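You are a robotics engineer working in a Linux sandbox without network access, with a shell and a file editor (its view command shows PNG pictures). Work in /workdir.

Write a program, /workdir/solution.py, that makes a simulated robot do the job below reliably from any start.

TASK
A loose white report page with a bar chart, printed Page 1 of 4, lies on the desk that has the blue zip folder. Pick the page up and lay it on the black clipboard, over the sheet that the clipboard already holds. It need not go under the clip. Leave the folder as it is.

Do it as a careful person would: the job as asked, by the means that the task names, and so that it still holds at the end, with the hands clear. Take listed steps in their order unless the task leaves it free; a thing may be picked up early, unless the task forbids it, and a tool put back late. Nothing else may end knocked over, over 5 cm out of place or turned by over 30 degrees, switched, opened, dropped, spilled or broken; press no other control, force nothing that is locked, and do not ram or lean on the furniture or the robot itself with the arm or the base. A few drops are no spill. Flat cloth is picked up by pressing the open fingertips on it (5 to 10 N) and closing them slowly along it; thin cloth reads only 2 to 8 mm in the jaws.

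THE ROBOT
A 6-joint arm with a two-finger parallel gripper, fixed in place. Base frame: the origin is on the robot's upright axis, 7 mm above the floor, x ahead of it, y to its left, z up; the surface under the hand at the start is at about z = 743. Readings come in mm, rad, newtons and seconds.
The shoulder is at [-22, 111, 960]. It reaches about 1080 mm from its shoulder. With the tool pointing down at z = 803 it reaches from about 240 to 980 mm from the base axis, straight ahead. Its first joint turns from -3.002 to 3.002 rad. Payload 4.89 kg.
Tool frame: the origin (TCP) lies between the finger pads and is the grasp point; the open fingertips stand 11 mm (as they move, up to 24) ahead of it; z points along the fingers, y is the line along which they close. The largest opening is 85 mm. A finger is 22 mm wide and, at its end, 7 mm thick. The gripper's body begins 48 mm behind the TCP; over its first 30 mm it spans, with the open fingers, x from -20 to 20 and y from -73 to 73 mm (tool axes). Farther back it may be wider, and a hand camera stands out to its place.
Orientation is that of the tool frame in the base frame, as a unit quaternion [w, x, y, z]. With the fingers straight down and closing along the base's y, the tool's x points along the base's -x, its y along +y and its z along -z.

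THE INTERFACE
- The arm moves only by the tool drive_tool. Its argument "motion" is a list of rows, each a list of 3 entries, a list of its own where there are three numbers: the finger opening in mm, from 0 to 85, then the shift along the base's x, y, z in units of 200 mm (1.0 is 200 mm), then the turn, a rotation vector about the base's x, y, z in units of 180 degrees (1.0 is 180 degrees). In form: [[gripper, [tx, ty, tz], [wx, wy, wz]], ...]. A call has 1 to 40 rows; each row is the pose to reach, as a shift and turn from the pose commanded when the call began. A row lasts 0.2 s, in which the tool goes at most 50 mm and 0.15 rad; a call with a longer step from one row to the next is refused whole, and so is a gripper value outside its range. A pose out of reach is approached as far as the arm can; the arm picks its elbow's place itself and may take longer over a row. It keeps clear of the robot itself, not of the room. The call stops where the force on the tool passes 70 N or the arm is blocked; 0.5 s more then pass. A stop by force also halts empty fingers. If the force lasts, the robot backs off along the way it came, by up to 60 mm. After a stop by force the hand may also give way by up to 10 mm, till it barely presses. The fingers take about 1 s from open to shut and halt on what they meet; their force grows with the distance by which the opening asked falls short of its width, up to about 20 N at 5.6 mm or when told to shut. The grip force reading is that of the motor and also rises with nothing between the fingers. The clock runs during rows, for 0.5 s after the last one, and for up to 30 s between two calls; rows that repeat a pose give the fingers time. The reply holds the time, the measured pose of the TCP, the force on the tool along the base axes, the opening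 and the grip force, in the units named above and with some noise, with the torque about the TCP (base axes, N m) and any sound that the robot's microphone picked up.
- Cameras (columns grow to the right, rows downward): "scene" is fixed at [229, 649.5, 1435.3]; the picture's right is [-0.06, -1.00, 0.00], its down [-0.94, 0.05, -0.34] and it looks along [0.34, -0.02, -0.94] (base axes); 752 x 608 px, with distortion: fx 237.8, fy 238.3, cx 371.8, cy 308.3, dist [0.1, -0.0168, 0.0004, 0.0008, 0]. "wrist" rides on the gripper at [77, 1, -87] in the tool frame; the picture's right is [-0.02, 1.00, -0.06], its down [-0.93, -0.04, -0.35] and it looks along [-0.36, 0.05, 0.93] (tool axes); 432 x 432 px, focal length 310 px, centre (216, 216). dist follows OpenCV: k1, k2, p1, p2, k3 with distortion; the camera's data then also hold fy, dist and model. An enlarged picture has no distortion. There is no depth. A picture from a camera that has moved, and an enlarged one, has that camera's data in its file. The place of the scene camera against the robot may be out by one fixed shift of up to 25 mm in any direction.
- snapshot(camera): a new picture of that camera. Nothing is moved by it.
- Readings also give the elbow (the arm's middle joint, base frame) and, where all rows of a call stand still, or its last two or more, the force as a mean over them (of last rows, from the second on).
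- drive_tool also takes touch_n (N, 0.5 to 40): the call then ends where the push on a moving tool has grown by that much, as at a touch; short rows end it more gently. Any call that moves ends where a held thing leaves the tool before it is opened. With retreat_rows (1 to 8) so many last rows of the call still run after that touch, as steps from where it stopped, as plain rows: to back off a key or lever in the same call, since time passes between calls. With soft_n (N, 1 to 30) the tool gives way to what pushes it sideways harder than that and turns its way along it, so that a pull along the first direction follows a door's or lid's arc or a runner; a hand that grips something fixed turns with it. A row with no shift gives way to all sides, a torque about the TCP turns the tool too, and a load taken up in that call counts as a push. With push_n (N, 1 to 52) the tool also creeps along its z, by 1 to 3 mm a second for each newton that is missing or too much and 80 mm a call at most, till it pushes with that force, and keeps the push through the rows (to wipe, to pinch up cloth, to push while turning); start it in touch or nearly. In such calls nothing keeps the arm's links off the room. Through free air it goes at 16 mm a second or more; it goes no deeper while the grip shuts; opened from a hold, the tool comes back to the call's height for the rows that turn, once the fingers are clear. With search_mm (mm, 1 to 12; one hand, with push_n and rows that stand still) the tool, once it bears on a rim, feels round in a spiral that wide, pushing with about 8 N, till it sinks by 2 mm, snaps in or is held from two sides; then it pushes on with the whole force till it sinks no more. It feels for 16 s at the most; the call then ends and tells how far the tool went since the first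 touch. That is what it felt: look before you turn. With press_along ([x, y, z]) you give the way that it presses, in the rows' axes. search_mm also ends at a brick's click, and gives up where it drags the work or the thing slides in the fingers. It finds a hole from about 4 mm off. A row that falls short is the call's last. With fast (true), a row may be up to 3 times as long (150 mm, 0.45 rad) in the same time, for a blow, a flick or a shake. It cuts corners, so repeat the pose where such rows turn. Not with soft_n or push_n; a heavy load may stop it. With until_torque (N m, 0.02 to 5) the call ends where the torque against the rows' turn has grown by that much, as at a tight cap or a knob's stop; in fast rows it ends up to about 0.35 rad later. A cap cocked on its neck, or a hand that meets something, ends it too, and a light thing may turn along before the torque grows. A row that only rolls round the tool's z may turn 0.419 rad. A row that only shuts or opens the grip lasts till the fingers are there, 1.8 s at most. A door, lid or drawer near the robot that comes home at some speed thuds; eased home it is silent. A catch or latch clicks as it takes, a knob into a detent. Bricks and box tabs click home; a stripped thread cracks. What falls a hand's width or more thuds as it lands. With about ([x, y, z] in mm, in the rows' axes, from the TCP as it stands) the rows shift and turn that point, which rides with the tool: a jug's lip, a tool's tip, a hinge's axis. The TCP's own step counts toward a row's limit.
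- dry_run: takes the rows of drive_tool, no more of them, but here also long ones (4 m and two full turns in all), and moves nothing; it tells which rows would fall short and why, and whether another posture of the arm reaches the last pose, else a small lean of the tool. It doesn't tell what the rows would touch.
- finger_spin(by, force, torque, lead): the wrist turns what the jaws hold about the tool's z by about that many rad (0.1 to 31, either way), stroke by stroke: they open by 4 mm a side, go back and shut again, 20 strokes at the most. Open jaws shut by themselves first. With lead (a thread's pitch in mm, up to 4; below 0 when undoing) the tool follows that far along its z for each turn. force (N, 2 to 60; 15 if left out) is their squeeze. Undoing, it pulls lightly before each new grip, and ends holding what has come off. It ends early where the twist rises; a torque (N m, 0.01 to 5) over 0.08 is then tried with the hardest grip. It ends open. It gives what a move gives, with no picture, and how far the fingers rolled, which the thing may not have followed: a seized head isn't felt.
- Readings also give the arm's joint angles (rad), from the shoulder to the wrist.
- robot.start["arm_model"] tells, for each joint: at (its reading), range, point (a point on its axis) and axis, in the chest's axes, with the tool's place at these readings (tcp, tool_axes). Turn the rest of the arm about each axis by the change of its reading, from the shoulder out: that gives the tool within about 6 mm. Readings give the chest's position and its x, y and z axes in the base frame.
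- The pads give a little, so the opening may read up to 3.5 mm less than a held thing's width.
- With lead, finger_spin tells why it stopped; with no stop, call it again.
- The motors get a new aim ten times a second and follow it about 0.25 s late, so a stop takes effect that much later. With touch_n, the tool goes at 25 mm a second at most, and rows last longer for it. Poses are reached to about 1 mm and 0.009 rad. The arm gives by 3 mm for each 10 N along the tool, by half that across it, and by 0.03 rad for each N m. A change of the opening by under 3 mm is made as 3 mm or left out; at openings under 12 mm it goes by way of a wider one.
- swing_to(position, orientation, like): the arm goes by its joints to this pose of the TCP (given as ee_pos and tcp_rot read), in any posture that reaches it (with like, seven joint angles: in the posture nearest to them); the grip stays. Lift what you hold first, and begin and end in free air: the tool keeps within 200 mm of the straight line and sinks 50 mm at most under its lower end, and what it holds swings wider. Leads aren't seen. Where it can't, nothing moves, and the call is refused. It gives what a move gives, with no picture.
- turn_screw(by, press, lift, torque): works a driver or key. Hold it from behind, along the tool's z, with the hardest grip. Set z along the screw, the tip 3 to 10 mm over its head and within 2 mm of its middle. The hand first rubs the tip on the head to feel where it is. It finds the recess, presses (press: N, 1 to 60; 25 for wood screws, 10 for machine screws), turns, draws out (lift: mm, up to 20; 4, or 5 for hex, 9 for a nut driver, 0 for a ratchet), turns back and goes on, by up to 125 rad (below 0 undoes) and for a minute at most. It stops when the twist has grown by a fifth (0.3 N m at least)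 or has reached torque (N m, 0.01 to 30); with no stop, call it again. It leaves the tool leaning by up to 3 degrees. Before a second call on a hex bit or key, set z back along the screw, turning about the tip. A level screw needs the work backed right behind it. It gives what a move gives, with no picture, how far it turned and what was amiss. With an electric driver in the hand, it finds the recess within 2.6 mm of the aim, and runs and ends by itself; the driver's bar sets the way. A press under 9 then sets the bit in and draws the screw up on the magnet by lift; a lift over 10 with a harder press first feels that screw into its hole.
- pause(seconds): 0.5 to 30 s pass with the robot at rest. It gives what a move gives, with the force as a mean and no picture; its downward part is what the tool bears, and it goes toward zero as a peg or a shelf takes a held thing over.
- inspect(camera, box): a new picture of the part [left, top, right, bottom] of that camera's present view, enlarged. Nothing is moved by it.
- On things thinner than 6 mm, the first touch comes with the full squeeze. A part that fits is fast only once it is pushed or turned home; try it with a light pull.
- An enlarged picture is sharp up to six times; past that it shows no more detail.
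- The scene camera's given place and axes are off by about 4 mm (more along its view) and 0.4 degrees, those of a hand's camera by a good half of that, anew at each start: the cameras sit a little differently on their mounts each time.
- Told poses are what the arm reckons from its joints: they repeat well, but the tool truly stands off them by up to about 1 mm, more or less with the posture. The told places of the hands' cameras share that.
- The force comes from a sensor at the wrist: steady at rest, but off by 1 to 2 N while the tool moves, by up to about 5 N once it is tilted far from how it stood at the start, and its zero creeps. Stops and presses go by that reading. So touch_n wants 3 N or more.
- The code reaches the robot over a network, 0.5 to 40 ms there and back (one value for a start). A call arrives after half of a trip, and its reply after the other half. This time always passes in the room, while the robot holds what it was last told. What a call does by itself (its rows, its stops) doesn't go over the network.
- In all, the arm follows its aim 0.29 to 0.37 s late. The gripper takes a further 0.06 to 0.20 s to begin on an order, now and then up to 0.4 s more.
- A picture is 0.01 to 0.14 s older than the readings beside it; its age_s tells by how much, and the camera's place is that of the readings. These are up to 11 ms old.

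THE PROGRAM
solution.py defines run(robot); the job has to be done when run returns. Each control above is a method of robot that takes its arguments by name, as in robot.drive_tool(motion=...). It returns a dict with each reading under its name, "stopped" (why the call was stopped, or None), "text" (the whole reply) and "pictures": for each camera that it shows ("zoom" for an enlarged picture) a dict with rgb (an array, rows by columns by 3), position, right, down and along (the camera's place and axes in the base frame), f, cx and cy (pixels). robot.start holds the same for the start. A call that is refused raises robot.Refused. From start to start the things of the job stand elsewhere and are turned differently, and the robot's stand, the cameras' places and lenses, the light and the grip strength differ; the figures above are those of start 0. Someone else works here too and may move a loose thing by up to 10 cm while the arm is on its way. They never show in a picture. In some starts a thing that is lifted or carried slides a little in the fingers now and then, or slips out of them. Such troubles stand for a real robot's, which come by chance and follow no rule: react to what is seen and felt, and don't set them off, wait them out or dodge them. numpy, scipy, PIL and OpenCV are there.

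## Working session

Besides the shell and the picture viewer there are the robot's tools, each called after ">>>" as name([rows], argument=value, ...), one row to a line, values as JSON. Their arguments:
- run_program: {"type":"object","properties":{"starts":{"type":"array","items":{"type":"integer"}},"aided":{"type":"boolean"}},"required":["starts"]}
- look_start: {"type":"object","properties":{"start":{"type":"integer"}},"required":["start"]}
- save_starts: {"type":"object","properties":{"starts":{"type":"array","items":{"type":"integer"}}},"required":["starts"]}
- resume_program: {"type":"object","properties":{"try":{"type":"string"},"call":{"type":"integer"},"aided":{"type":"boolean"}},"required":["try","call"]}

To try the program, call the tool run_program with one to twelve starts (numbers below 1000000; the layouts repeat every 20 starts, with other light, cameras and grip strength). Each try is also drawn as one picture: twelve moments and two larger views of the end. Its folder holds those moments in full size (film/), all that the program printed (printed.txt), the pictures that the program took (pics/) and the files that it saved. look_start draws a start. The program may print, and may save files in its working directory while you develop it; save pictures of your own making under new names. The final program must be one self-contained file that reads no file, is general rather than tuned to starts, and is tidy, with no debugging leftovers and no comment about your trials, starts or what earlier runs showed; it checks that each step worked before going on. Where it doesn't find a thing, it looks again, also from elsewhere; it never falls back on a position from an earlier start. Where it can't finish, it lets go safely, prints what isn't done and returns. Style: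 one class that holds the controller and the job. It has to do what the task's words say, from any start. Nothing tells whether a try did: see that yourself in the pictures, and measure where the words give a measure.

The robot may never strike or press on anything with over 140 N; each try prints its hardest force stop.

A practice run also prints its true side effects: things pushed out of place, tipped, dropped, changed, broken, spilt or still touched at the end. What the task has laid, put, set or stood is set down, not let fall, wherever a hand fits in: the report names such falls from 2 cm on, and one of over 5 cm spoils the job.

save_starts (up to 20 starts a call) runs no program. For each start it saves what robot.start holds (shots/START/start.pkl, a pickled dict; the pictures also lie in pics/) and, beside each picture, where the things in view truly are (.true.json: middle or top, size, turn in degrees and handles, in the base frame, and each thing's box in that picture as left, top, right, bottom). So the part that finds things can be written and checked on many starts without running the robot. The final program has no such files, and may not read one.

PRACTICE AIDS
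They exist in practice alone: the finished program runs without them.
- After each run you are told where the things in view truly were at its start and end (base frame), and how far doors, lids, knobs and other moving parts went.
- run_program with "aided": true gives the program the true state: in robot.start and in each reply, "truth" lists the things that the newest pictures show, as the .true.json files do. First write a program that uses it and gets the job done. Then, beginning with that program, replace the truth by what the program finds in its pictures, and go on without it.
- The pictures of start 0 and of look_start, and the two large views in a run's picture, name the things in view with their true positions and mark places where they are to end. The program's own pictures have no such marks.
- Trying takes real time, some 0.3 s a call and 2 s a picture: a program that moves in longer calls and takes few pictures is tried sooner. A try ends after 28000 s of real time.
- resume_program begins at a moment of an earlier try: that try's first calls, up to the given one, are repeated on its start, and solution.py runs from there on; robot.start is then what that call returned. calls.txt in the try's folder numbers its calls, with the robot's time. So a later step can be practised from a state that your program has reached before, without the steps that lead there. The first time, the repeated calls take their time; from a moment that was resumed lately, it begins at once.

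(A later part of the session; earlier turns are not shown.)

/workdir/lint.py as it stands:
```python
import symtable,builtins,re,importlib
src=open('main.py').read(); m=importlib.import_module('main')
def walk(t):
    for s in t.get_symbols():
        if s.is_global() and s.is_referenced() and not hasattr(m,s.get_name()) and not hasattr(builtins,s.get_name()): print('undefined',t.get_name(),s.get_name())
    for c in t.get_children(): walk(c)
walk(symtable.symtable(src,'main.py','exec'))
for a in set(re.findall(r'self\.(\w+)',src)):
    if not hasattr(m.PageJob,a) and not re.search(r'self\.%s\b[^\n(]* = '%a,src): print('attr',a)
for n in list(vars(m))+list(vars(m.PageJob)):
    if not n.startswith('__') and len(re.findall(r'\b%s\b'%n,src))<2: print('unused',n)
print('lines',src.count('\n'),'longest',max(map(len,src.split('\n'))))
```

```bash
cd /workdir && sed -n '/taking and laying/,$p' main.py | sed -n '38,230p'
```

```text
    def lay_down(self, centre, heading, turn_over=False):
        """Set the hanging side down, unroll the page backward from there and draw the finger out.

        At the arm's limit the side is set down short and pushed on.
        """
        flat_grip = centre - (PAGE_LENGTH / 2 - BITE) * unit(heading)
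        for share in (1.0, 0.9, 0.75, 0.6):
            way = [(ahead * share, height, pitch) for ahead, height, pitch in UNROLL]
            poses = self.page_way(flat_grip, heading, way, turn_over)
            if self.can_reach(*poses):
                break
        else:
            raise RuntimeError("the place for the page is out of reach")
        self.carry(poses[0])
        self.carry(*poses[1:])
        self.set_fingers(LOOSE)
        self.move((self.position - 55 * at(unit(heading)) + 15 * UP, self.rotation), step=6.0)
        self.rise(160)

    def set_aside(self, turn_over=False):
        """Lay the held page on a free stretch of the desk, if asked with its other face up."""
        heading = self.edge.heading + (-np.pi if turn_over else np.pi) / 2
        front = self.edge.distance * unit(self.edge.heading)
        spots = lattice(front, self.edge.heading, (150, 200), np.arange(-400, 401, 25)).reshape(-1, 2)
        handy = lattice(front, self.edge.heading, [150], [-150])[0]
        outline = lattice(np.zeros(2), heading, np.arange(-200, 171, 10), np.arange(-125, 126, 10))
        free = sample(self.open_desk, spots[:, None, None] + outline).mean(axis=(1, 2))
        self.rise(CARRY_HEIGHT)
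        self.lay_down(spots[np.argmax(free - np.linalg.norm(spots - handy, axis=1) / 20000)], heading, turn_over)

    def lay_on_sheet(self):
        """Carry the page to the clipboard, seeing where that now is, and lay it there."""
        sheet, left = self.sheet, left_of(unit(self.edge.heading))
        along = unit(sheet.heading) * np.sign(unit(sheet.heading) @ left)
        pictures = []
        for aside, short in ((160, 170), (60, 170), (120, 90), (20, 90), (240, 190), (120, 290), (20, 290)):
            viewpoint = at(sheet.centre - aside * left_of(along) - short * along, self.desk_z + CARRY_HEIGHT)
            pose = (viewpoint, holding_page(bearing(along) - np.pi / 2, 90))
            if not self.can_reach(pose):
                continue
            self.carry(pose)
            pictures.append(self.snapshot())
            for recent in (pictures[-1:], pictures):
                found = self.find_sheet(self.chart(recent, SHEET_RISE))
                if found and abs(found.length - sheet.length) + abs(found.width - sheet.width) < 14:
                    heading = found.heading + np.pi * (unit(found.heading) @ left < 0)
                    self.note_sheet(found)
                    self.lay_down(found.centre + SHEET_SETBACK * unit(found.heading), heading)
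                    return
        raise RuntimeError("the clipboard is not to be seen")

    def page_covers_sheet(self):
        """Whether the page is seen covering the sheet and standing out from it nowhere by much."""
        sheet = self.sheet
        chart = self.chart([self.look_at(sheet.centre, 480)], SHEET_RISE)
        beside = morph(sheet.patch, cv2.MORPH_DILATE, 110) & ~morph(sheet.patch, cv2.MORPH_DILATE, 70)
        standing_out = (morph(chart.paper, cv2.MORPH_OPEN, 24) & beside).sum() * CELL ** 2
        return standing_out < 600 and self.dark_share(chart, sheet) < 0.6 * sheet.dark_share

    def find_page_on_sheet(self):
        """A page that lies askew on the sheet, fitted to the paper that stands out; None if there is none."""
        sheet, fine, turns = self.sheet, 4.0, np.radians(np.arange(-60, 61, 2))
        chart = self.chart([self.look_at(sheet.centre, 520)], SHEET_RISE / 2)
        around = chart.seen & ~morph(sheet.patch, cv2.MORPH_DILATE, 8)
        area = lattice(sheet.centre, sheet.heading, *[np.arange(-400, 401, fine)] * 2)
        evidence = around * np.where(morph(chart.paper, cv2.MORPH_CLOSE, 20), 1, -1)
        fits = under_page(sample(evidence, area), fine, turns) * fine ** 2
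        turn, row, column = np.unravel_index(fits.argmax(), fits.shape)
        if fits.max() < 1500 or not sample(sheet.patch, area[row, column]):
            return None
        return Record(centre=area[row, column], turn=turns[turn])

    def straighten(self):
        """Slide a page that lies askew on the sheet into place, never against the clip; True once it is."""
        sheet, to_clip = self.sheet, unit(self.sheet.heading)
        for _ in range(4):
            if self.page_covers_sheet():
                return True
            page = self.find_page_on_sheet()
            if page is None:
                break
            over_clip = (page.centre - sheet.centre) @ to_clip > 0
            aim = sheet.centre + (SHEET_SETBACK if over_clip else -CLIP_DEPTH) * to_clip
            if np.linalg.norm(aim - page.centre) < 10 and abs(page.turn) < 0.06:
                return True
            spot = (page.centre + sheet.centre) / 2
            rotation = pointing_down(bearing(spot))
            self.move((at(spot, self.desk_z + 150), rotation), (at(spot, self.desk_z + 50), rotation))
            self.touch_down(45)
            self.lead(page, [(aim, -page.turn)])
        return False

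    # ---------------------------------------------------------------- the job

    def free_hand(self):
        """Get the hand empty and clear; a page still held is laid on the desk."""
        if self.holds_page():
            self.set_aside()
        if self.position[2] < self.desk_z + 100:
            self.move((self.position - 65 * self.rotation.apply(UP), self.rotation), step=15.0)
        self.rise(160)
        self.set_fingers(OPEN)

    def note_desk(self, chart, edge, page):
        """Keep in mind where the desk ends and where it is free, for the page may come to hide that."""
        self.edge = edge
        free = morph(chart.bare | morph(page.patch, cv2.MORPH_DILATE, 20), cv2.MORPH_CLOSE, 24)
        self.open_desk = free & (self.depths() > 0)
        self.taken_desk = chart.seen & ~free & (self.depths() > 0)

    def note_sheet(self, sheet):
        self.sheet = sheet
        board = morph(sheet.patch, cv2.MORPH_DILATE, 32)
        self.open_desk &= ~board
        self.taken_desk |= board

    def attempt(self, spread):
        """One go at the job from however things lie; raises where a step does not work."""
        pictures = self.survey(spread)
        sheet = self.find_sheet(self.chart(pictures, SHEET_RISE))
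        if sheet and not self.camera_error.any():
            self.true_camera(sheet)
        chart = self.chart(pictures)
        page, edge = self.find_page(chart), self.find_edge(chart)
        if self.page_was_lifted:
            if page and sheet:
                self.note_sheet(sheet)
            elif self.straighten():
                return
            if self.pull_clear(chart):
                raise RuntimeError("the page had to be pulled off other things")
        for thing, name in ((page, "page"), (sheet, "clipboard"), (edge, "desk's edge")):
            if thing is None:
                raise RuntimeError(f"the {name} is not to be seen")
        page = self.examine_page(page.centre, 100)
        chart = self.chart(pictures + [page.picture])
        self.note_desk(chart, edge, page)
        self.note_sheet(sheet)

        # The side that is taken ends at the clipboard's right end.
        clip_on_right = unit(sheet.heading) @ left_of(unit(edge.heading)) < 0
        way = self.plan_slide(chart, page, np.pi * clip_on_right)
        if not self.slide(page, way):
            raise RuntimeError("the page lay too far off to be slid in one go")
        self.pick_up(way[-1][0])
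        if not page.face_up:
            self.set_aside(turn_over=True)
            raise RuntimeError("the page lay face down and had to be turned over first")
        self.lay_on_sheet()
        self.free_hand()
        if not self.straighten():
            raise RuntimeError("the page is not seen covering the sheet")

    def run(self):
        for number in range(ROUNDS):
            try:
                self.free_hand()
                self.attempt(np.add(SURVEY, SURVEY_SHIFTS[number % len(SURVEY_SHIFTS)]))
                print("Done: the page lies on the clipboard's sheet.")
                return
            except (RuntimeError, self.robot.Refused) as trouble:
                print(f"Trouble: {trouble}")
        try:
            self.free_hand()
        except (RuntimeError, self.robot.Refused):
            self.set_fingers(OPEN)
        print("Not done: the page is not seen lying on the clipboard's sheet.")


def run(robot):
    PageJob(robot).run()
```

```bash
cd /workdir && cp main.py solution.py && python lint.py && grep -n "open(\|truth\|imwrite\|pickle" solution.py
```

```text
lines 826 longest 114
```

>>> run_program(starts=[51000,52121,53242,54363,55484,56505,57626,58747,59868,60989,62010,63131])

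```text
start 51000: the program ran to its end; ended at 117 s after 61 calls; force stops 0; side effects: none; picture: runs/021_start51000/film.png
truly, at the start (base frame, mm): report page middle [675.0, 594.0, 744.0], its own corners [[494.0, 582.0, 744.0], [627.0, 419.0, 745.0], [857.0, 606.0, 744.0], [724.0, 769.0, 745.0]], 100% lying open; clipboard middle [160.0, 612.0, 752.0], turned -142.0 degrees
truly, at the end (base frame, mm): report page middle [162.0, 614.0, 750.0], its own corners [[153.0, 795.0, 747.0], [-12.0, 665.0, 748.0], [170.0, 433.0, 766.0], [335.0, 563.0, 766.0]], 100% lying open; clipboard middle [160.0, 612.0, 752.0], turned -142.0 degrees; zip tail tape middle [193.0, 831.0, 749.0], turned to -0.0 degrees (shut -60.0, open 60.0); zip end tab middle [185.0, 844.0, 746.0], turned to 0.0 degrees (shut -80.0, open 80.0)
truly, parts that move: zip end tab turns from -80 (shut) to 80 (open) degrees: 0 at the start, 0 to 0 on the way, 0 at the end; zip tail tape turns from -60 (shut) to 60 (open) degrees: -0 at the start, -0 to -0 on the way, -0 at the end; folder cover turns from 0 (shut) to 180 (open) degrees: -0 at the start, -0 to -0 on the way, -0 at the end; work desk cable flap turns from 0 (shut) to 92 (open) degrees: 92 at the start, 92 to 92 on the way, 92 at the end
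Done: the page lies on the clipboard's sheet.

start 52121: the program ran to its end; ended at 117 s after 61 calls; force stops 0; side effects: none; picture: runs/021_start52121/film.png
truly, at the start (base frame, mm): report page middle [727.0, 535.0, 751.0], its own corners [[545.0, 537.0, 752.0], [664.0, 364.0, 752.0], [909.0, 532.0, 751.0], [790.0, 705.0, 752.0]], 100% lying open; clipboard middle [225.0, 598.0, 759.0], turned -143.0 degrees
truly, at the end (base frame, mm): report page middle [226.0, 598.0, 758.0], its own corners [[222.0, 780.0, 754.0], [53.0, 655.0, 755.0], [229.0, 418.0, 772.0], [398.0, 543.0, 773.0]], 100% lying open; clipboard middle [225.0, 598.0, 759.0], turned -143.0 degrees; zip tail tape middle [266.0, 811.0, 756.0], turned to -0.0 degrees (shut -60.0, open 60.0); zip end tab middle [259.0, 825.0, 753.0], turned to 0.0 degrees (shut -80.0, open 80.0)
truly, parts that move: zip tail tape turns from -60 (shut) to 60 (open) degrees: -0 at the start, -0 to -0 on the way, -0 at the end; zip end tab turns from -80 (shut) to 80 (open) degrees: 0 at the start, 0 to 0 on the way, 0 at the end; folder cover turns from 0 (shut) to 180 (open) degrees: -0 at the start, -0 to -0 on the way, -0 at the end; work desk cable flap turns from 0 (shut) to 92 (open) degrees: 82.2 at the start, 82.2 to 82.2 on the way, 82.2 at the end
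Done: the page lies on the clipboard's sheet.

start 53242: the program ran to its end; ended at 115 s after 60 calls; force stops 0; side effects: none; picture: runs/021_start53242/film.png
truly, at the start (base frame, mm): report page middle [601.0, 667.0, 749.0], its own corners [[421.0, 640.0, 749.0], [566.0, 489.0, 749.0], [780.0, 695.0, 749.0], [635.0, 846.0, 749.0]], 100% lying open; clipboard middle [86.0, 652.0, 757.0], turned 45.0 degrees
truly, at the end (base frame, mm): report page middle [89.0, 651.0, 755.0], its own corners [[119.0, 472.0, 752.0], [268.0, 620.0, 752.0], [59.0, 829.0, 770.0], [-89.0, 680.0, 771.0]], 100% lying open; clipboard middle [86.0, 652.0, 757.0], turned 45.0 degrees; zip tail tape middle [100.0, 863.0, 754.0], turned to -0.0 degrees (shut -60.0, open 60.0); zip end tab middle [91.0, 876.0, 750.0], turned to 0.0 degrees (shut -80.0, open 80.0)
truly, parts that move: zip tail tape turns from -60 (shut) to 60 (open) degrees: -0 at the start, -0 to -0 on the way, -0 at the end; zip end tab turns from -80 (shut) to 80 (open) degrees: 0 at the start, 0 to 0 on the way, 0 at the end; folder cover turns from 0 (shut) to 180 (open) degrees: -0 at the start, -0 to -0 on the way, -0 at the end; work desk cable flap turns from 0 (shut) to 92 (open) degrees: 92 at the start, 92 to 92 on the way, 92 at the end
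Done: the page lies on the clipboard's sheet.

start 54363: the program ran to its end; ended at 122 s after 65 calls; force stops 0; side effects: none; picture: runs/021_start54363/film.png
truly, at the start (base frame, mm): report page middle [588.0, 593.0, 756.0], its own corners [[406.0, 582.0, 756.0], [538.0, 418.0, 756.0], [769.0, 605.0, 756.0], [637.0, 768.0, 756.0]], 100% lying open; clipboard middle [152.0, 506.0, 764.0], turned 53.0 degrees; zip tail tape middle [106.0, 832.0, 761.0], turned to -0.0 degrees (shut -60.0, open 60.0); zip end tab middle [98.0, 846.0, 757.0], turned to 0.0 degrees (shut -80.0, open 80.0)
truly, at the end (base frame, mm): report page middle [154.0, 504.0, 762.0], its own corners [[210.0, 331.0, 759.0], [336.0, 500.0, 759.0], [99.0, 676.0, 777.0], [-26.0, 508.0, 777.0]], 100% lying open; clipboard middle [152.0, 506.0, 764.0], turned 53.0 degrees
truly, parts that move: zip tail tape turns from -60 (shut) to 60 (open) degrees: -0 at the start, -0 to -0 on the way, -0 at the end; zip end tab turns from -80 (shut) to 80 (open) degrees: 0 at the start, 0 to 0 on the way, 0 at the end; folder cover turns from 0 (shut) to 180 (open) degrees: -0 at the start, -0 to -0 on the way, -0 at the end; work desk cable flap turns from 0 (shut) to 92 (open) degrees: 82.3 at the start, 82.3 to 82.3 on the way, 82.3 at the end
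Done: the page lies on the clipboard's sheet.

start 55484: the program ran to its end; ended at 115 s after 60 calls; force stops 0; side effects: none; picture: runs/021_start55484/film.png
truly, at the start (base frame, mm): report page middle [667.0, 641.0, 756.0], its own corners [[486.0, 618.0, 756.0], [628.0, 463.0, 757.0], [847.0, 664.0, 756.0], [705.0, 819.0, 756.0]], 100% lying open; clipboard middle [207.0, 574.0, 764.0], turned -144.0 degrees
truly, at the end (base frame, mm): report page middle [204.0, 576.0, 762.0], its own corners [[204.0, 758.0, 760.0], [33.0, 636.0, 760.0], [204.0, 395.0, 777.0], [375.0, 517.0, 778.0]], 100% lying open; clipboard middle [207.0, 574.0, 764.0], turned -144.0 degrees; zip tail tape middle [171.0, 850.0, 761.0], turned to -0.0 degrees (shut -60.0, open 60.0); zip end tab middle [162.0, 862.0, 758.0], turned to 0.0 degrees (shut -80.0, open 80.0)
truly, parts that move: zip tail tape turns from -60 (shut) to 60 (open) degrees: -0 at the start, -0 to -0 on the way, -0 at the end; zip end tab turns from -80 (shut) to 80 (open) degrees: 0 at the start, 0 to 0 on the way, 0 at the end; folder cover turns from 0 (shut) to 180 (open) degrees: -0 at the start, -0 to -0 on the way, -0 at the end; work desk cable flap turns from 0 (shut) to 92 (open) degrees: 92 at the start, 92 to 92 on the way, 92 at the end
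Done: the page lies on the clipboard's sheet.

start 56505: the program ran to its end; ended at 116 s after 60 calls; force stops 0; side effects: none; picture: runs/021_start56505/film.png
truly, at the start (base frame, mm): report page middle [734.0, 574.0, 750.0], its own corners [[552.0, 573.0, 751.0], [674.0, 402.0, 751.0], [916.0, 575.0, 750.0], [794.0, 746.0, 751.0]], 100% lying open; clipboard middle [314.0, 542.0, 758.0], turned -137.0 degrees
truly, at the end (base frame, mm): report page middle [309.0, 540.0, 757.0], its own corners [[278.0, 719.0, 753.0], [130.0, 570.0, 754.0], [340.0, 362.0, 773.0], [488.0, 510.0, 770.0]], 100% lying open; clipboard middle [314.0, 542.0, 758.0], turned -137.0 degrees; zip tail tape middle [267.0, 840.0, 755.0], turned to -0.0 degrees (shut -60.0, open 60.0)
truly, parts that move: zip tail tape turns from -60 (shut) to 60 (open) degrees: -0 at the start, -0 to -0 on the way, -0 at the end; zip end tab turns from -80 (shut) to 80 (open) degrees: 0 at the start, 0 to 0 on the way, 0 at the end; folder cover turns from 0 (shut) to 180 (open) degrees: -0 at the start, -0 to -0 on the way, -0 at the end; work desk cable flap turns from 0 (shut) to 92 (open) degrees: 92 at the start, 92 to 92 on the way, 92 at the end
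Done: the page lies on the clipboard's sheet.

start 57626: the program ran to its end; ended at 124 s after 65 calls; force stops 0; side effects: none; picture: runs/021_start57626/film.png
truly, at the start (base frame, mm): report page middle [584.0, 714.0, 760.0], its own corners [[406.0, 676.0, 760.0], [560.0, 534.0, 760.0], [761.0, 752.0, 759.0], [607.0, 894.0, 760.0]], 100% lying open; clipboard middle [21.0, 675.0, 768.0], turned 72.0 degrees
truly, at the end (base frame, mm): report page middle [21.0, 680.0, 766.0], its own corners [[124.0, 530.0, 764.0], [196.0, 727.0, 764.0], [-80.0, 829.0, 780.0], [-153.0, 632.0, 784.0]], 100% lying open; clipboard middle [21.0, 675.0, 768.0], turned 72.0 degrees; zip tail tape middle [72.0, 879.0, 765.0], turned to -0.0 degrees (shut -60.0, open 60.0); zip end tab middle [62.0, 891.0, 761.0], turned to 0.0 degrees (shut -80.0, open 80.0)
truly, parts that move: zip tail tape turns from -60 (shut) to 60 (open) degrees: -0 at the start, -0 to -0 on the way, -0 at the end; zip end tab turns from -80 (shut) to 80 (open) degrees: 0 at the start, 0 to 0 on the way, 0 at the end; folder cover turns from 0 (shut) to 180 (open) degrees: -0 at the start, -0 to -0 on the way, -0 at the end; work desk cable flap turns from 0 (shut) to 92 (open) degrees: 92 at the start, 92 to 92 on the way, 92 at the end
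Done: the page lies on the clipboard's sheet.

start 58747: the program ran to its end; ended at 119 s after 63 calls; force stops 0; side effects: none; picture: runs/021_start58747/film.png
truly, at the start (base frame, mm): report page middle [630.0, 588.0, 754.0], its own corners [[448.0, 586.0, 754.0], [571.0, 416.0, 755.0], [811.0, 590.0, 754.0], [688.0, 760.0, 755.0]], 100% lying open; clipboard middle [100.0, 690.0, 762.0], turned -147.0 degrees; zip tail tape middle [161.0, 852.0, 759.0], turned to -0.0 degrees (shut -60.0, open 60.0); zip end tab middle [154.0, 865.0, 756.0], turned to 0.0 degrees (shut -80.0, open 80.0)
truly, at the end (base frame, mm): report page middle [100.0, 692.0, 760.0], its own corners [[102.0, 873.0, 757.0], [-71.0, 754.0, 758.0], [97.0, 511.0, 774.0], [269.0, 630.0, 775.0]], 100% lying open; clipboard middle [100.0, 690.0, 762.0], turned -147.0 degrees; zip tail tape middle [161.0, 852.0, 759.0], turned to -0.0 degrees (shut -60.0, open 60.0); zip end tab middle [154.0, 865.0, 756.0], turned to 0.0 degrees (shut -80.0, open 80.0)
truly, parts that move: zip tail tape turns from -60 (shut) to 60 (open) degrees: -0 at the start, -0 to -0 on the way, -0 at the end; zip end tab turns from -80 (shut) to 80 (open) degrees: 0 at the start, 0 to 0 on the way, 0 at the end; folder cover turns from 0 (shut) to 180 (open) degrees: -0 at the start, -0 to -0 on the way, -0 at the end; work desk cable flap turns from 0 (shut) to 92 (open) degrees: 92 at the start, 92 to 92 on the way, 92 at the end
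Done: the page lies on the clipboard's sheet.

start 59868: the program ran to its end; ended at 116 s after 61 calls; force stops 0; side effects: none; picture: runs/021_start59868/film.png
truly, at the start (base frame, mm): report page middle [746.0, 544.0, 750.0], its own corners [[564.0, 544.0, 750.0], [685.0, 372.0, 750.0], [928.0, 543.0, 750.0], [807.0, 715.0, 750.0]], 100% lying open; clipboard middle [240.0, 616.0, 757.0], turned -145.0 degrees; zip tail tape middle [281.0, 813.0, 755.0], turned to -0.0 degrees (shut -60.0, open 60.0); zip end tab middle [274.0, 827.0, 751.0], turned to 0.0 degrees (shut -80.0, open 80.0); folder cover middle [525.0, 816.0, 773.0], turned to -0.0 degrees (shut 0.0, open 180.0)
truly, at the end (base frame, mm): report page middle [240.0, 617.0, 756.0], its own corners [[242.0, 798.0, 753.0], [69.0, 679.0, 753.0], [237.0, 436.0, 771.0], [410.0, 555.0, 771.0]], 100% lying open; clipboard middle [240.0, 616.0, 757.0], turned -145.0 degrees; zip tail tape middle [281.0, 813.0, 755.0], turned to -0.0 degrees (shut -60.0, open 60.0); zip end tab middle [274.0, 827.0, 751.0], turned to 0.0 degrees (shut -80.0, open 80.0)
truly, parts that move: zip tail tape turns from -60 (shut) to 60 (open) degrees: -0 at the start, -0 to -0 on the way, -0 at the end; zip end tab turns from -80 (shut) to 80 (open) degrees: 0 at the start, 0 to 0 on the way, 0 at the end; folder cover turns from 0 (shut) to 180 (open) degrees: -0 at the start, -0 to -0 on the way, -0 at the end; work desk cable flap turns from 0 (shut) to 92 (open) degrees: 92 at the start, 92 to 92 on the way, 92 at the end
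Done: the page lies on the clipboard's sheet.

start 60989: the program ran to its end; ended at 111 s after 62 calls; force stops 0; side effects: none; picture: runs/021_start60989/film.png
truly, at the start (base frame, mm): report page middle [604.0, 640.0, 751.0], its own corners [[424.0, 615.0, 751.0], [568.0, 462.0, 752.0], [785.0, 665.0, 751.0], [641.0, 818.0, 752.0]], 100% lying open; clipboard middle [129.0, 584.0, 760.0], turned 60.0 degrees
truly, at the end (base frame, mm): report page middle [132.0, 585.0, 757.0], its own corners [[203.0, 418.0, 755.0], [313.0, 596.0, 755.0], [62.0, 751.0, 771.0], [-48.0, 572.0, 774.0]], 100% lying open; clipboard middle [129.0, 584.0, 760.0], turned 60.0 degrees; zip tail tape middle [106.0, 842.0, 756.0], turned to -0.0 degrees (shut -60.0, open 60.0); zip end tab middle [97.0, 854.0, 753.0], turned to 0.0 degrees (shut -80.0, open 80.0)
truly, parts that move: zip tail tape turns from -60 (shut) to 60 (open) degrees: -0 at the start, -0 to -0 on the way, -0 at the end; zip end tab turns from -80 (shut) to 80 (open) degrees: 0 at the start, 0 to 0 on the way, 0 at the end; folder cover turns from 0 (shut) to 180 (open) degrees: -0 at the start, -0 to -0 on the way, -0 at the end; work desk cable flap turns from 0 (shut) to 92 (open) degrees: 92 at the start, 92 to 92 on the way, 92 at the end
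Done: the page lies on the clipboard's sheet.

start 62010: the program ran to its end; ended at 118 s after 66 calls; force stops 0; side effects: none; picture: runs/021_start62010/film.png
truly, at the start (base frame, mm): report page middle [569.0, 621.0, 757.0], its own corners [[388.0, 602.0, 757.0], [527.0, 444.0, 757.0], [750.0, 639.0, 757.0], [612.0, 797.0, 757.0]], 100% lying open; clipboard middle [34.0, 636.0, 764.0], turned -138.0 degrees; folder cover middle [321.0, 868.0, 780.0], turned to -0.0 degrees (shut 0.0, open 180.0); zip folder middle [315.0, 874.0, 767.0], turned -44.0 degrees
truly, at the end (base frame, mm): report page middle [33.0, 637.0, 763.0], its own corners [[13.0, 817.0, 760.0], [-144.0, 678.0, 760.0], [52.0, 457.0, 778.0], [209.0, 597.0, 778.0]], 100% lying open; clipboard middle [34.0, 636.0, 764.0], turned -138.0 degrees; zip tail tape middle [78.0, 840.0, 762.0], turned to -0.0 degrees (shut -60.0, open 60.0); zip end tab middle [70.0, 853.0, 758.0], turned to 0.0 degrees (shut -80.0, open 80.0)
truly, parts that move: folder cover turns from 0 (shut) to 180 (open) degrees: -0 at the start, -0 to -0 on the way, -0 at the end; zip tail tape turns from -60 (shut) to 60 (open) degrees: -0 at the start, -0 to -0 on the way, -0 at the end; zip end tab turns from -80 (shut) to 80 (open) degrees: 0 at the start, 0 to 0 on the way, 0 at the end; work desk cable flap turns from 0 (shut) to 92 (open) degrees: 92 at the start, 92 to 92 on the way, 92 at the end
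Done: the page lies on the clipboard's sheet.

start 63131: the program ran to its end; ended at 128 s after 64 calls; force stops 0; side effects: none; picture: runs/021_start63131/film.png
truly, at the start (base frame, mm): report page middle [623.0, 657.0, 752.0], its own corners [[442.0, 633.0, 752.0], [585.0, 479.0, 753.0], [803.0, 681.0, 752.0], [661.0, 835.0, 753.0]], 100% lying open; clipboard middle [155.0, 579.0, 760.0], turned -152.0 degrees
truly, at the end (base frame, mm): report page middle [154.0, 578.0, 758.0], its own corners [[176.0, 758.0, 755.0], [-9.0, 658.0, 756.0], [133.0, 399.0, 773.0], [317.0, 499.0, 773.0]], 100% lying open; clipboard middle [155.0, 579.0, 760.0], turned -152.0 degrees; zip tail tape middle [126.0, 863.0, 757.0], turned to -0.0 degrees (shut -60.0, open 60.0)
truly, parts that move: zip tail tape turns from -60 (shut) to 60 (open) degrees: -0 at the start, -0 to -0 on the way, -0 at the end; zip end tab turns from -80 (shut) to 80 (open) degrees: 0 at the start, 0 to 0 on the way, 0 at the end; folder cover turns from 0 (shut) to 180 (open) degrees: -0 at the start, -0 to -0 on the way, -0 at the end; work desk cable flap turns from 0 (shut) to 92 (open) degrees: 92 at the start, 92 to 92 on the way, 92 at the end
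Done: the page lies on the clipboard's sheet.
```

>>> run_program(starts=[164252,265373,366494,467515,568636,669757,770878,871999])

```text
start 164252: the program ran to its end; ended at 119 s after 62 calls; force stops 0; side effects: none; picture: runs/022_start164252/film.png
truly, at the start (base frame, mm): report page middle [614.0, 605.0, 745.0], its own corners [[433.0, 580.0, 746.0], [577.0, 427.0, 746.0], [794.0, 630.0, 745.0], [650.0, 783.0, 746.0]], 100% lying open; clipboard middle [71.0, 608.0, 753.0], turned -147.0 degrees
truly, at the end (base frame, mm): report page middle [73.0, 607.0, 752.0], its own corners [[81.0, 788.0, 748.0], [-96.0, 674.0, 749.0], [65.0, 426.0, 766.0], [241.0, 540.0, 766.0]], 100% lying open; clipboard middle [71.0, 608.0, 753.0], turned -147.0 degrees; zip tail tape middle [116.0, 808.0, 750.0], turned to -0.0 degrees (shut -60.0, open 60.0); zip end tab middle [107.0, 821.0, 747.0], turned to 0.0 degrees (shut -80.0, open 80.0)
truly, parts that move: zip tail tape turns from -60 (shut) to 60 (open) degrees: -0 at the start, -0 to -0 on the way, -0 at the end; zip end tab turns from -80 (shut) to 80 (open) degrees: 0 at the start, 0 to 0 on the way, 0 at the end; folder cover turns from 0 (shut) to 180 (open) degrees: -0 at the start, -0 to -0 on the way, -0 at the end; work desk cable flap turns from 0 (shut) to 92 (open) degrees: 92 at the start, 92 to 92 on the way, 92 at the end
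Done: the page lies on the clipboard's sheet.

start 265373: the program ran to its end; ended at 120 s after 65 calls; force stops 0; side effects: none; picture: runs/022_start265373/film.png
truly, at the start (base frame, mm): report page middle [560.0, 684.0, 755.0], its own corners [[381.0, 654.0, 755.0], [529.0, 505.0, 756.0], [740.0, 714.0, 755.0], [592.0, 863.0, 756.0]], 100% lying open; clipboard middle [-14.0, 733.0, 763.0], turned -128.0 degrees
truly, at the end (base frame, mm): report page middle [-13.0, 736.0, 761.0], its own corners [[-62.0, 910.0, 758.0], [-194.0, 747.0, 759.0], [36.0, 562.0, 776.0], [168.0, 725.0, 777.0]], 100% lying open; clipboard middle [-14.0, 733.0, 763.0], turned -128.0 degrees; zip tail tape middle [57.0, 873.0, 760.0], turned to -0.0 degrees (shut -60.0, open 60.0); zip end tab middle [48.0, 885.0, 757.0], turned to 0.0 degrees (shut -80.0, open 80.0)
truly, parts that move: zip tail tape turns from -60 (shut) to 60 (open) degrees: -0 at the start, -0 to -0 on the way, -0 at the end; zip end tab turns from -80 (shut) to 80 (open) degrees: 0 at the start, 0 to 0 on the way, 0 at the end; folder cover turns from 0 (shut) to 180 (open) degrees: -0 at the start, -0 to -0 on the way, -0 at the end; work desk cable flap turns from 0 (shut) to 92 (open) degrees: 92 at the start, 92 to 92 on the way, 92 at the end
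Done: the page lies on the clipboard's sheet.

start 366494: the program ran to its end; ended at 114 s after 60 calls; force stops 0; side effects: none; picture: runs/022_start366494/film.png
truly, at the start (base frame, mm): report page middle [583.0, 670.0, 752.0], its own corners [[403.0, 643.0, 753.0], [548.0, 491.0, 753.0], [762.0, 696.0, 752.0], [617.0, 848.0, 753.0]], 100% lying open; clipboard middle [224.0, 458.0, 760.0], turned 69.0 degrees
truly, at the end (base frame, mm): report page middle [222.0, 462.0, 760.0], its own corners [[322.0, 310.0, 761.0], [398.0, 505.0, 759.0], [124.0, 614.0, 773.0], [47.0, 418.0, 774.0]], 100% lying open; clipboard middle [224.0, 458.0, 760.0], turned 69.0 degrees
truly, parts that move: folder cover turns from 0 (shut) to 180 (open) degrees: -0 at the start, -0 to -0 on the way, -0 at the end; work desk cable flap turns from 0 (shut) to 92 (open) degrees: 82.4 at the start, 82.4 to 82.4 on the way, 82.4 at the end
Done: the page lies on the clipboard's sheet.

start 467515: the program ran to its end; ended at 128 s after 64 calls; force stops 0; side effects: none; picture: runs/022_start467515/film.png
truly, at the start (base frame, mm): report page middle [544.0, 723.0, 743.0], its own corners [[366.0, 687.0, 743.0], [518.0, 543.0, 743.0], [722.0, 759.0, 743.0], [570.0, 903.0, 743.0]], 100% lying open; clipboard middle [91.0, 606.0, 751.0], turned -145.0 degrees; zip end tab middle [25.0, 908.0, 744.0], turned to 0.0 degrees (shut -80.0, open 80.0); folder cover middle [274.0, 946.0, 766.0], turned to -0.0 degrees (shut 0.0, open 180.0); zip folder middle [267.0, 952.0, 753.0], turned -38.0 degrees
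truly, at the end (base frame, mm): report page middle [92.0, 603.0, 749.0], its own corners [[92.0, 784.0, 746.0], [-79.0, 664.0, 747.0], [90.0, 422.0, 766.0], [262.0, 543.0, 766.0]], 100% lying open; clipboard middle [91.0, 606.0, 751.0], turned -145.0 degrees; zip tail tape middle [35.0, 895.0, 748.0], turned to -0.0 degrees (shut -60.0, open 60.0)
truly, parts that move: zip end tab turns from -80 (shut) to 80 (open) degrees: 0 at the start, 0 to 0 on the way, 0 at the end; folder cover turns from 0 (shut) to 180 (open) degrees: -0 at the start, -0 to -0 on the way, -0 at the end; zip tail tape turns from -60 (shut) to 60 (open) degrees: -0 at the start, -0 to -0 on the way, -0 at the end; work desk cable flap turns from 0 (shut) to 92 (open) degrees: 92 at the start, 92 to 92 on the way, 92 at the end
Done: the page lies on the clipboard's sheet.

start 568636: the program ran to its end; ended at 121 s after 62 calls; force stops 0; side effects: none; picture: runs/022_start568636/film.png
truly, at the start (base frame, mm): report page middle [569.0, 650.0, 745.0], its own corners [[391.0, 612.0, 745.0], [545.0, 470.0, 745.0], [747.0, 688.0, 745.0], [592.0, 830.0, 745.0]], 100% lying open; clipboard middle [17.0, 623.0, 752.0], turned -131.0 degrees; zip end tab middle [48.0, 828.0, 746.0], turned to 0.0 degrees (shut -80.0, open 80.0)
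truly, at the end (base frame, mm): report page middle [18.0, 622.0, 751.0], its own corners [[-26.0, 798.0, 748.0], [-163.0, 639.0, 748.0], [61.0, 447.0, 766.0], [198.0, 606.0, 766.0]], 100% lying open; clipboard middle [17.0, 623.0, 752.0], turned -131.0 degrees; zip tail tape middle [57.0, 816.0, 750.0], turned to -0.0 degrees (shut -60.0, open 60.0); zip end tab middle [48.0, 828.0, 746.0], turned to 0.0 degrees (shut -80.0, open 80.0)
truly, parts that move: zip end tab turns from -80 (shut) to 80 (open) degrees: 0 at the start, 0 to 0 on the way, 0 at the end; zip tail tape turns from -60 (shut) to 60 (open) degrees: -0 at the start, -0 to -0 on the way, -0 at the end; folder cover turns from 0 (shut) to 180 (open) degrees: -0 at the start, -0 to -0 on the way, -0 at the end; work desk cable flap turns from 0 (shut) to 92 (open) degrees: 92 at the start, 92 to 92 on the way, 92 at the end
Done: the page lies on the clipboard's sheet.

start 669757: the program ran to its end; ended at 121 s after 61 calls; force stops 0; side effects: none; picture: runs/022_start669757/film.png
truly, at the start (base frame, mm): report page middle [628.0, 640.0, 742.0], its own corners [[447.0, 623.0, 742.0], [584.0, 464.0, 742.0], [809.0, 658.0, 742.0], [672.0, 817.0, 742.0]], 100% lying open; clipboard middle [107.0, 633.0, 749.0], turned -133.0 degrees
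truly, at the end (base frame, mm): report page middle [105.0, 632.0, 748.0], its own corners [[64.0, 809.0, 745.0], [-75.0, 652.0, 745.0], [147.0, 456.0, 761.0], [285.0, 614.0, 764.0]], 100% lying open; clipboard middle [108.0, 633.0, 749.0], turned -133.0 degrees; zip tail tape middle [139.0, 864.0, 747.0], turned to -0.0 degrees (shut -60.0, open 60.0); zip end tab middle [131.0, 877.0, 743.0], turned to 0.0 degrees (shut -80.0, open 80.0)
truly, parts that move: zip tail tape turns from -60 (shut) to 60 (open) degrees: -0 at the start, -0 to -0 on the way, -0 at the end; zip end tab turns from -80 (shut) to 80 (open) degrees: 0 at the start, 0 to 0 on the way, 0 at the end; folder cover turns from 0 (shut) to 180 (open) degrees: -0 at the start, -0 to -0 on the way, -0 at the end; work desk cable flap turns from 0 (shut) to 92 (open) degrees: 81.3 at the start, 81.3 to 81.3 on the way, 81.3 at the end
Done: the page lies on the clipboard's sheet.

start 770878: the program ran to its end; ended at 112 s after 60 calls; force stops 0; side effects: none; picture: runs/022_start770878/film.png
truly, at the start (base frame, mm): report page middle [668.0, 579.0, 752.0], its own corners [[487.0, 565.0, 753.0], [621.0, 404.0, 753.0], [849.0, 593.0, 752.0], [715.0, 755.0, 753.0]], 100% lying open; clipboard middle [198.0, 542.0, 761.0], turned 59.0 degrees
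truly, at the end (base frame, mm): report page middle [199.0, 541.0, 758.0], its own corners [[274.0, 376.0, 756.0], [379.0, 557.0, 756.0], [125.0, 706.0, 775.0], [19.0, 524.0, 774.0]], 100% lying open; clipboard middle [198.0, 542.0, 761.0], turned 59.0 degrees; zip tail tape middle [183.0, 811.0, 757.0], turned to -0.0 degrees (shut -60.0, open 60.0); zip end tab middle [175.0, 825.0, 754.0], turned to 0.0 degrees (shut -80.0, open 80.0)
truly, parts that move: zip tail tape turns from -60 (shut) to 60 (open) degrees: -0 at the start, -0 to -0 on the way, -0 at the end; zip end tab turns from -80 (shut) to 80 (open) degrees: 0 at the start, 0 to 0 on the way, 0 at the end; folder cover turns from 0 (shut) to 180 (open) degrees: -0 at the start, -0 to -0 on the way, -0 at the end; work desk cable flap turns from 0 (shut) to 92 (open) degrees: 92 at the start, 92 to 92 on the way, 92 at the end
Done: the page lies on the clipboard's sheet.

start 871999: the program ran to its end; ended at 113 s after 61 calls; force stops 0; side effects: none; picture: runs/022_start871999/film.png
truly, at the start (base frame, mm): report page middle [599.0, 685.0, 753.0], its own corners [[421.0, 646.0, 753.0], [576.0, 504.0, 753.0], [776.0, 724.0, 752.0], [621.0, 865.0, 753.0]], 100% lying open; clipboard middle [233.0, 479.0, 760.0], turned 49.0 degrees
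truly, at the end (base frame, mm): report page middle [230.0, 475.0, 759.0], its own corners [[276.0, 299.0, 756.0], [411.0, 459.0, 756.0], [185.0, 649.0, 775.0], [50.0, 489.0, 773.0]], 100% lying open; clipboard middle [233.0, 479.0, 760.0], turned 49.0 degrees
truly, parts that move: folder cover turns from 0 (shut) to 180 (open) degrees: -0 at the start, -0 to -0 on the way, -0 at the end; work desk cable flap turns from 0 (shut) to 92 (open) degrees: 92 at the start, 92 to 92 on the way, 92 at the end
Done: the page lies on the clipboard's sheet.
```

View /workdir/runs/021_start54363/film.png

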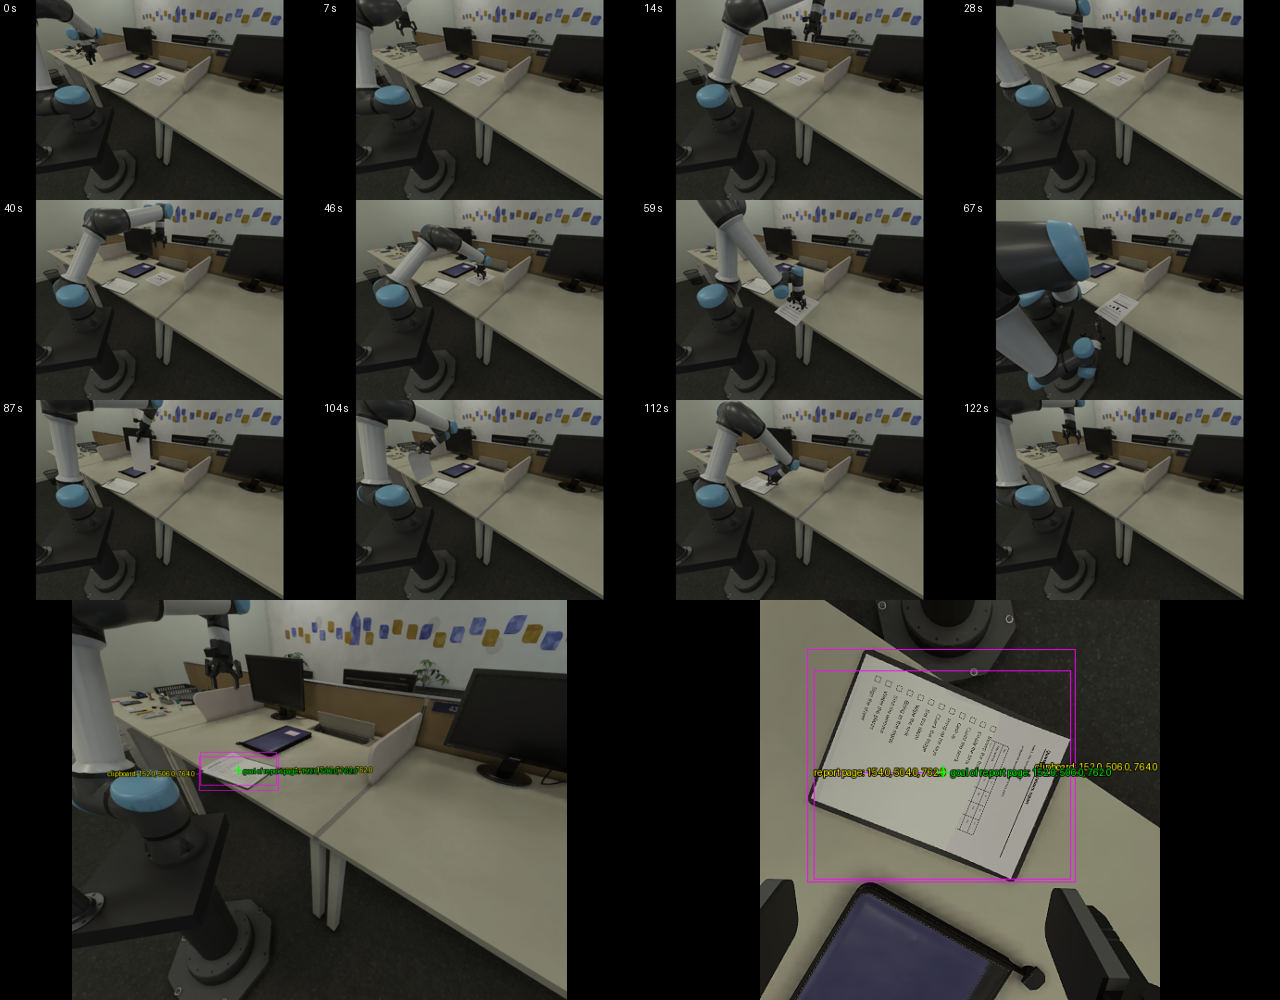

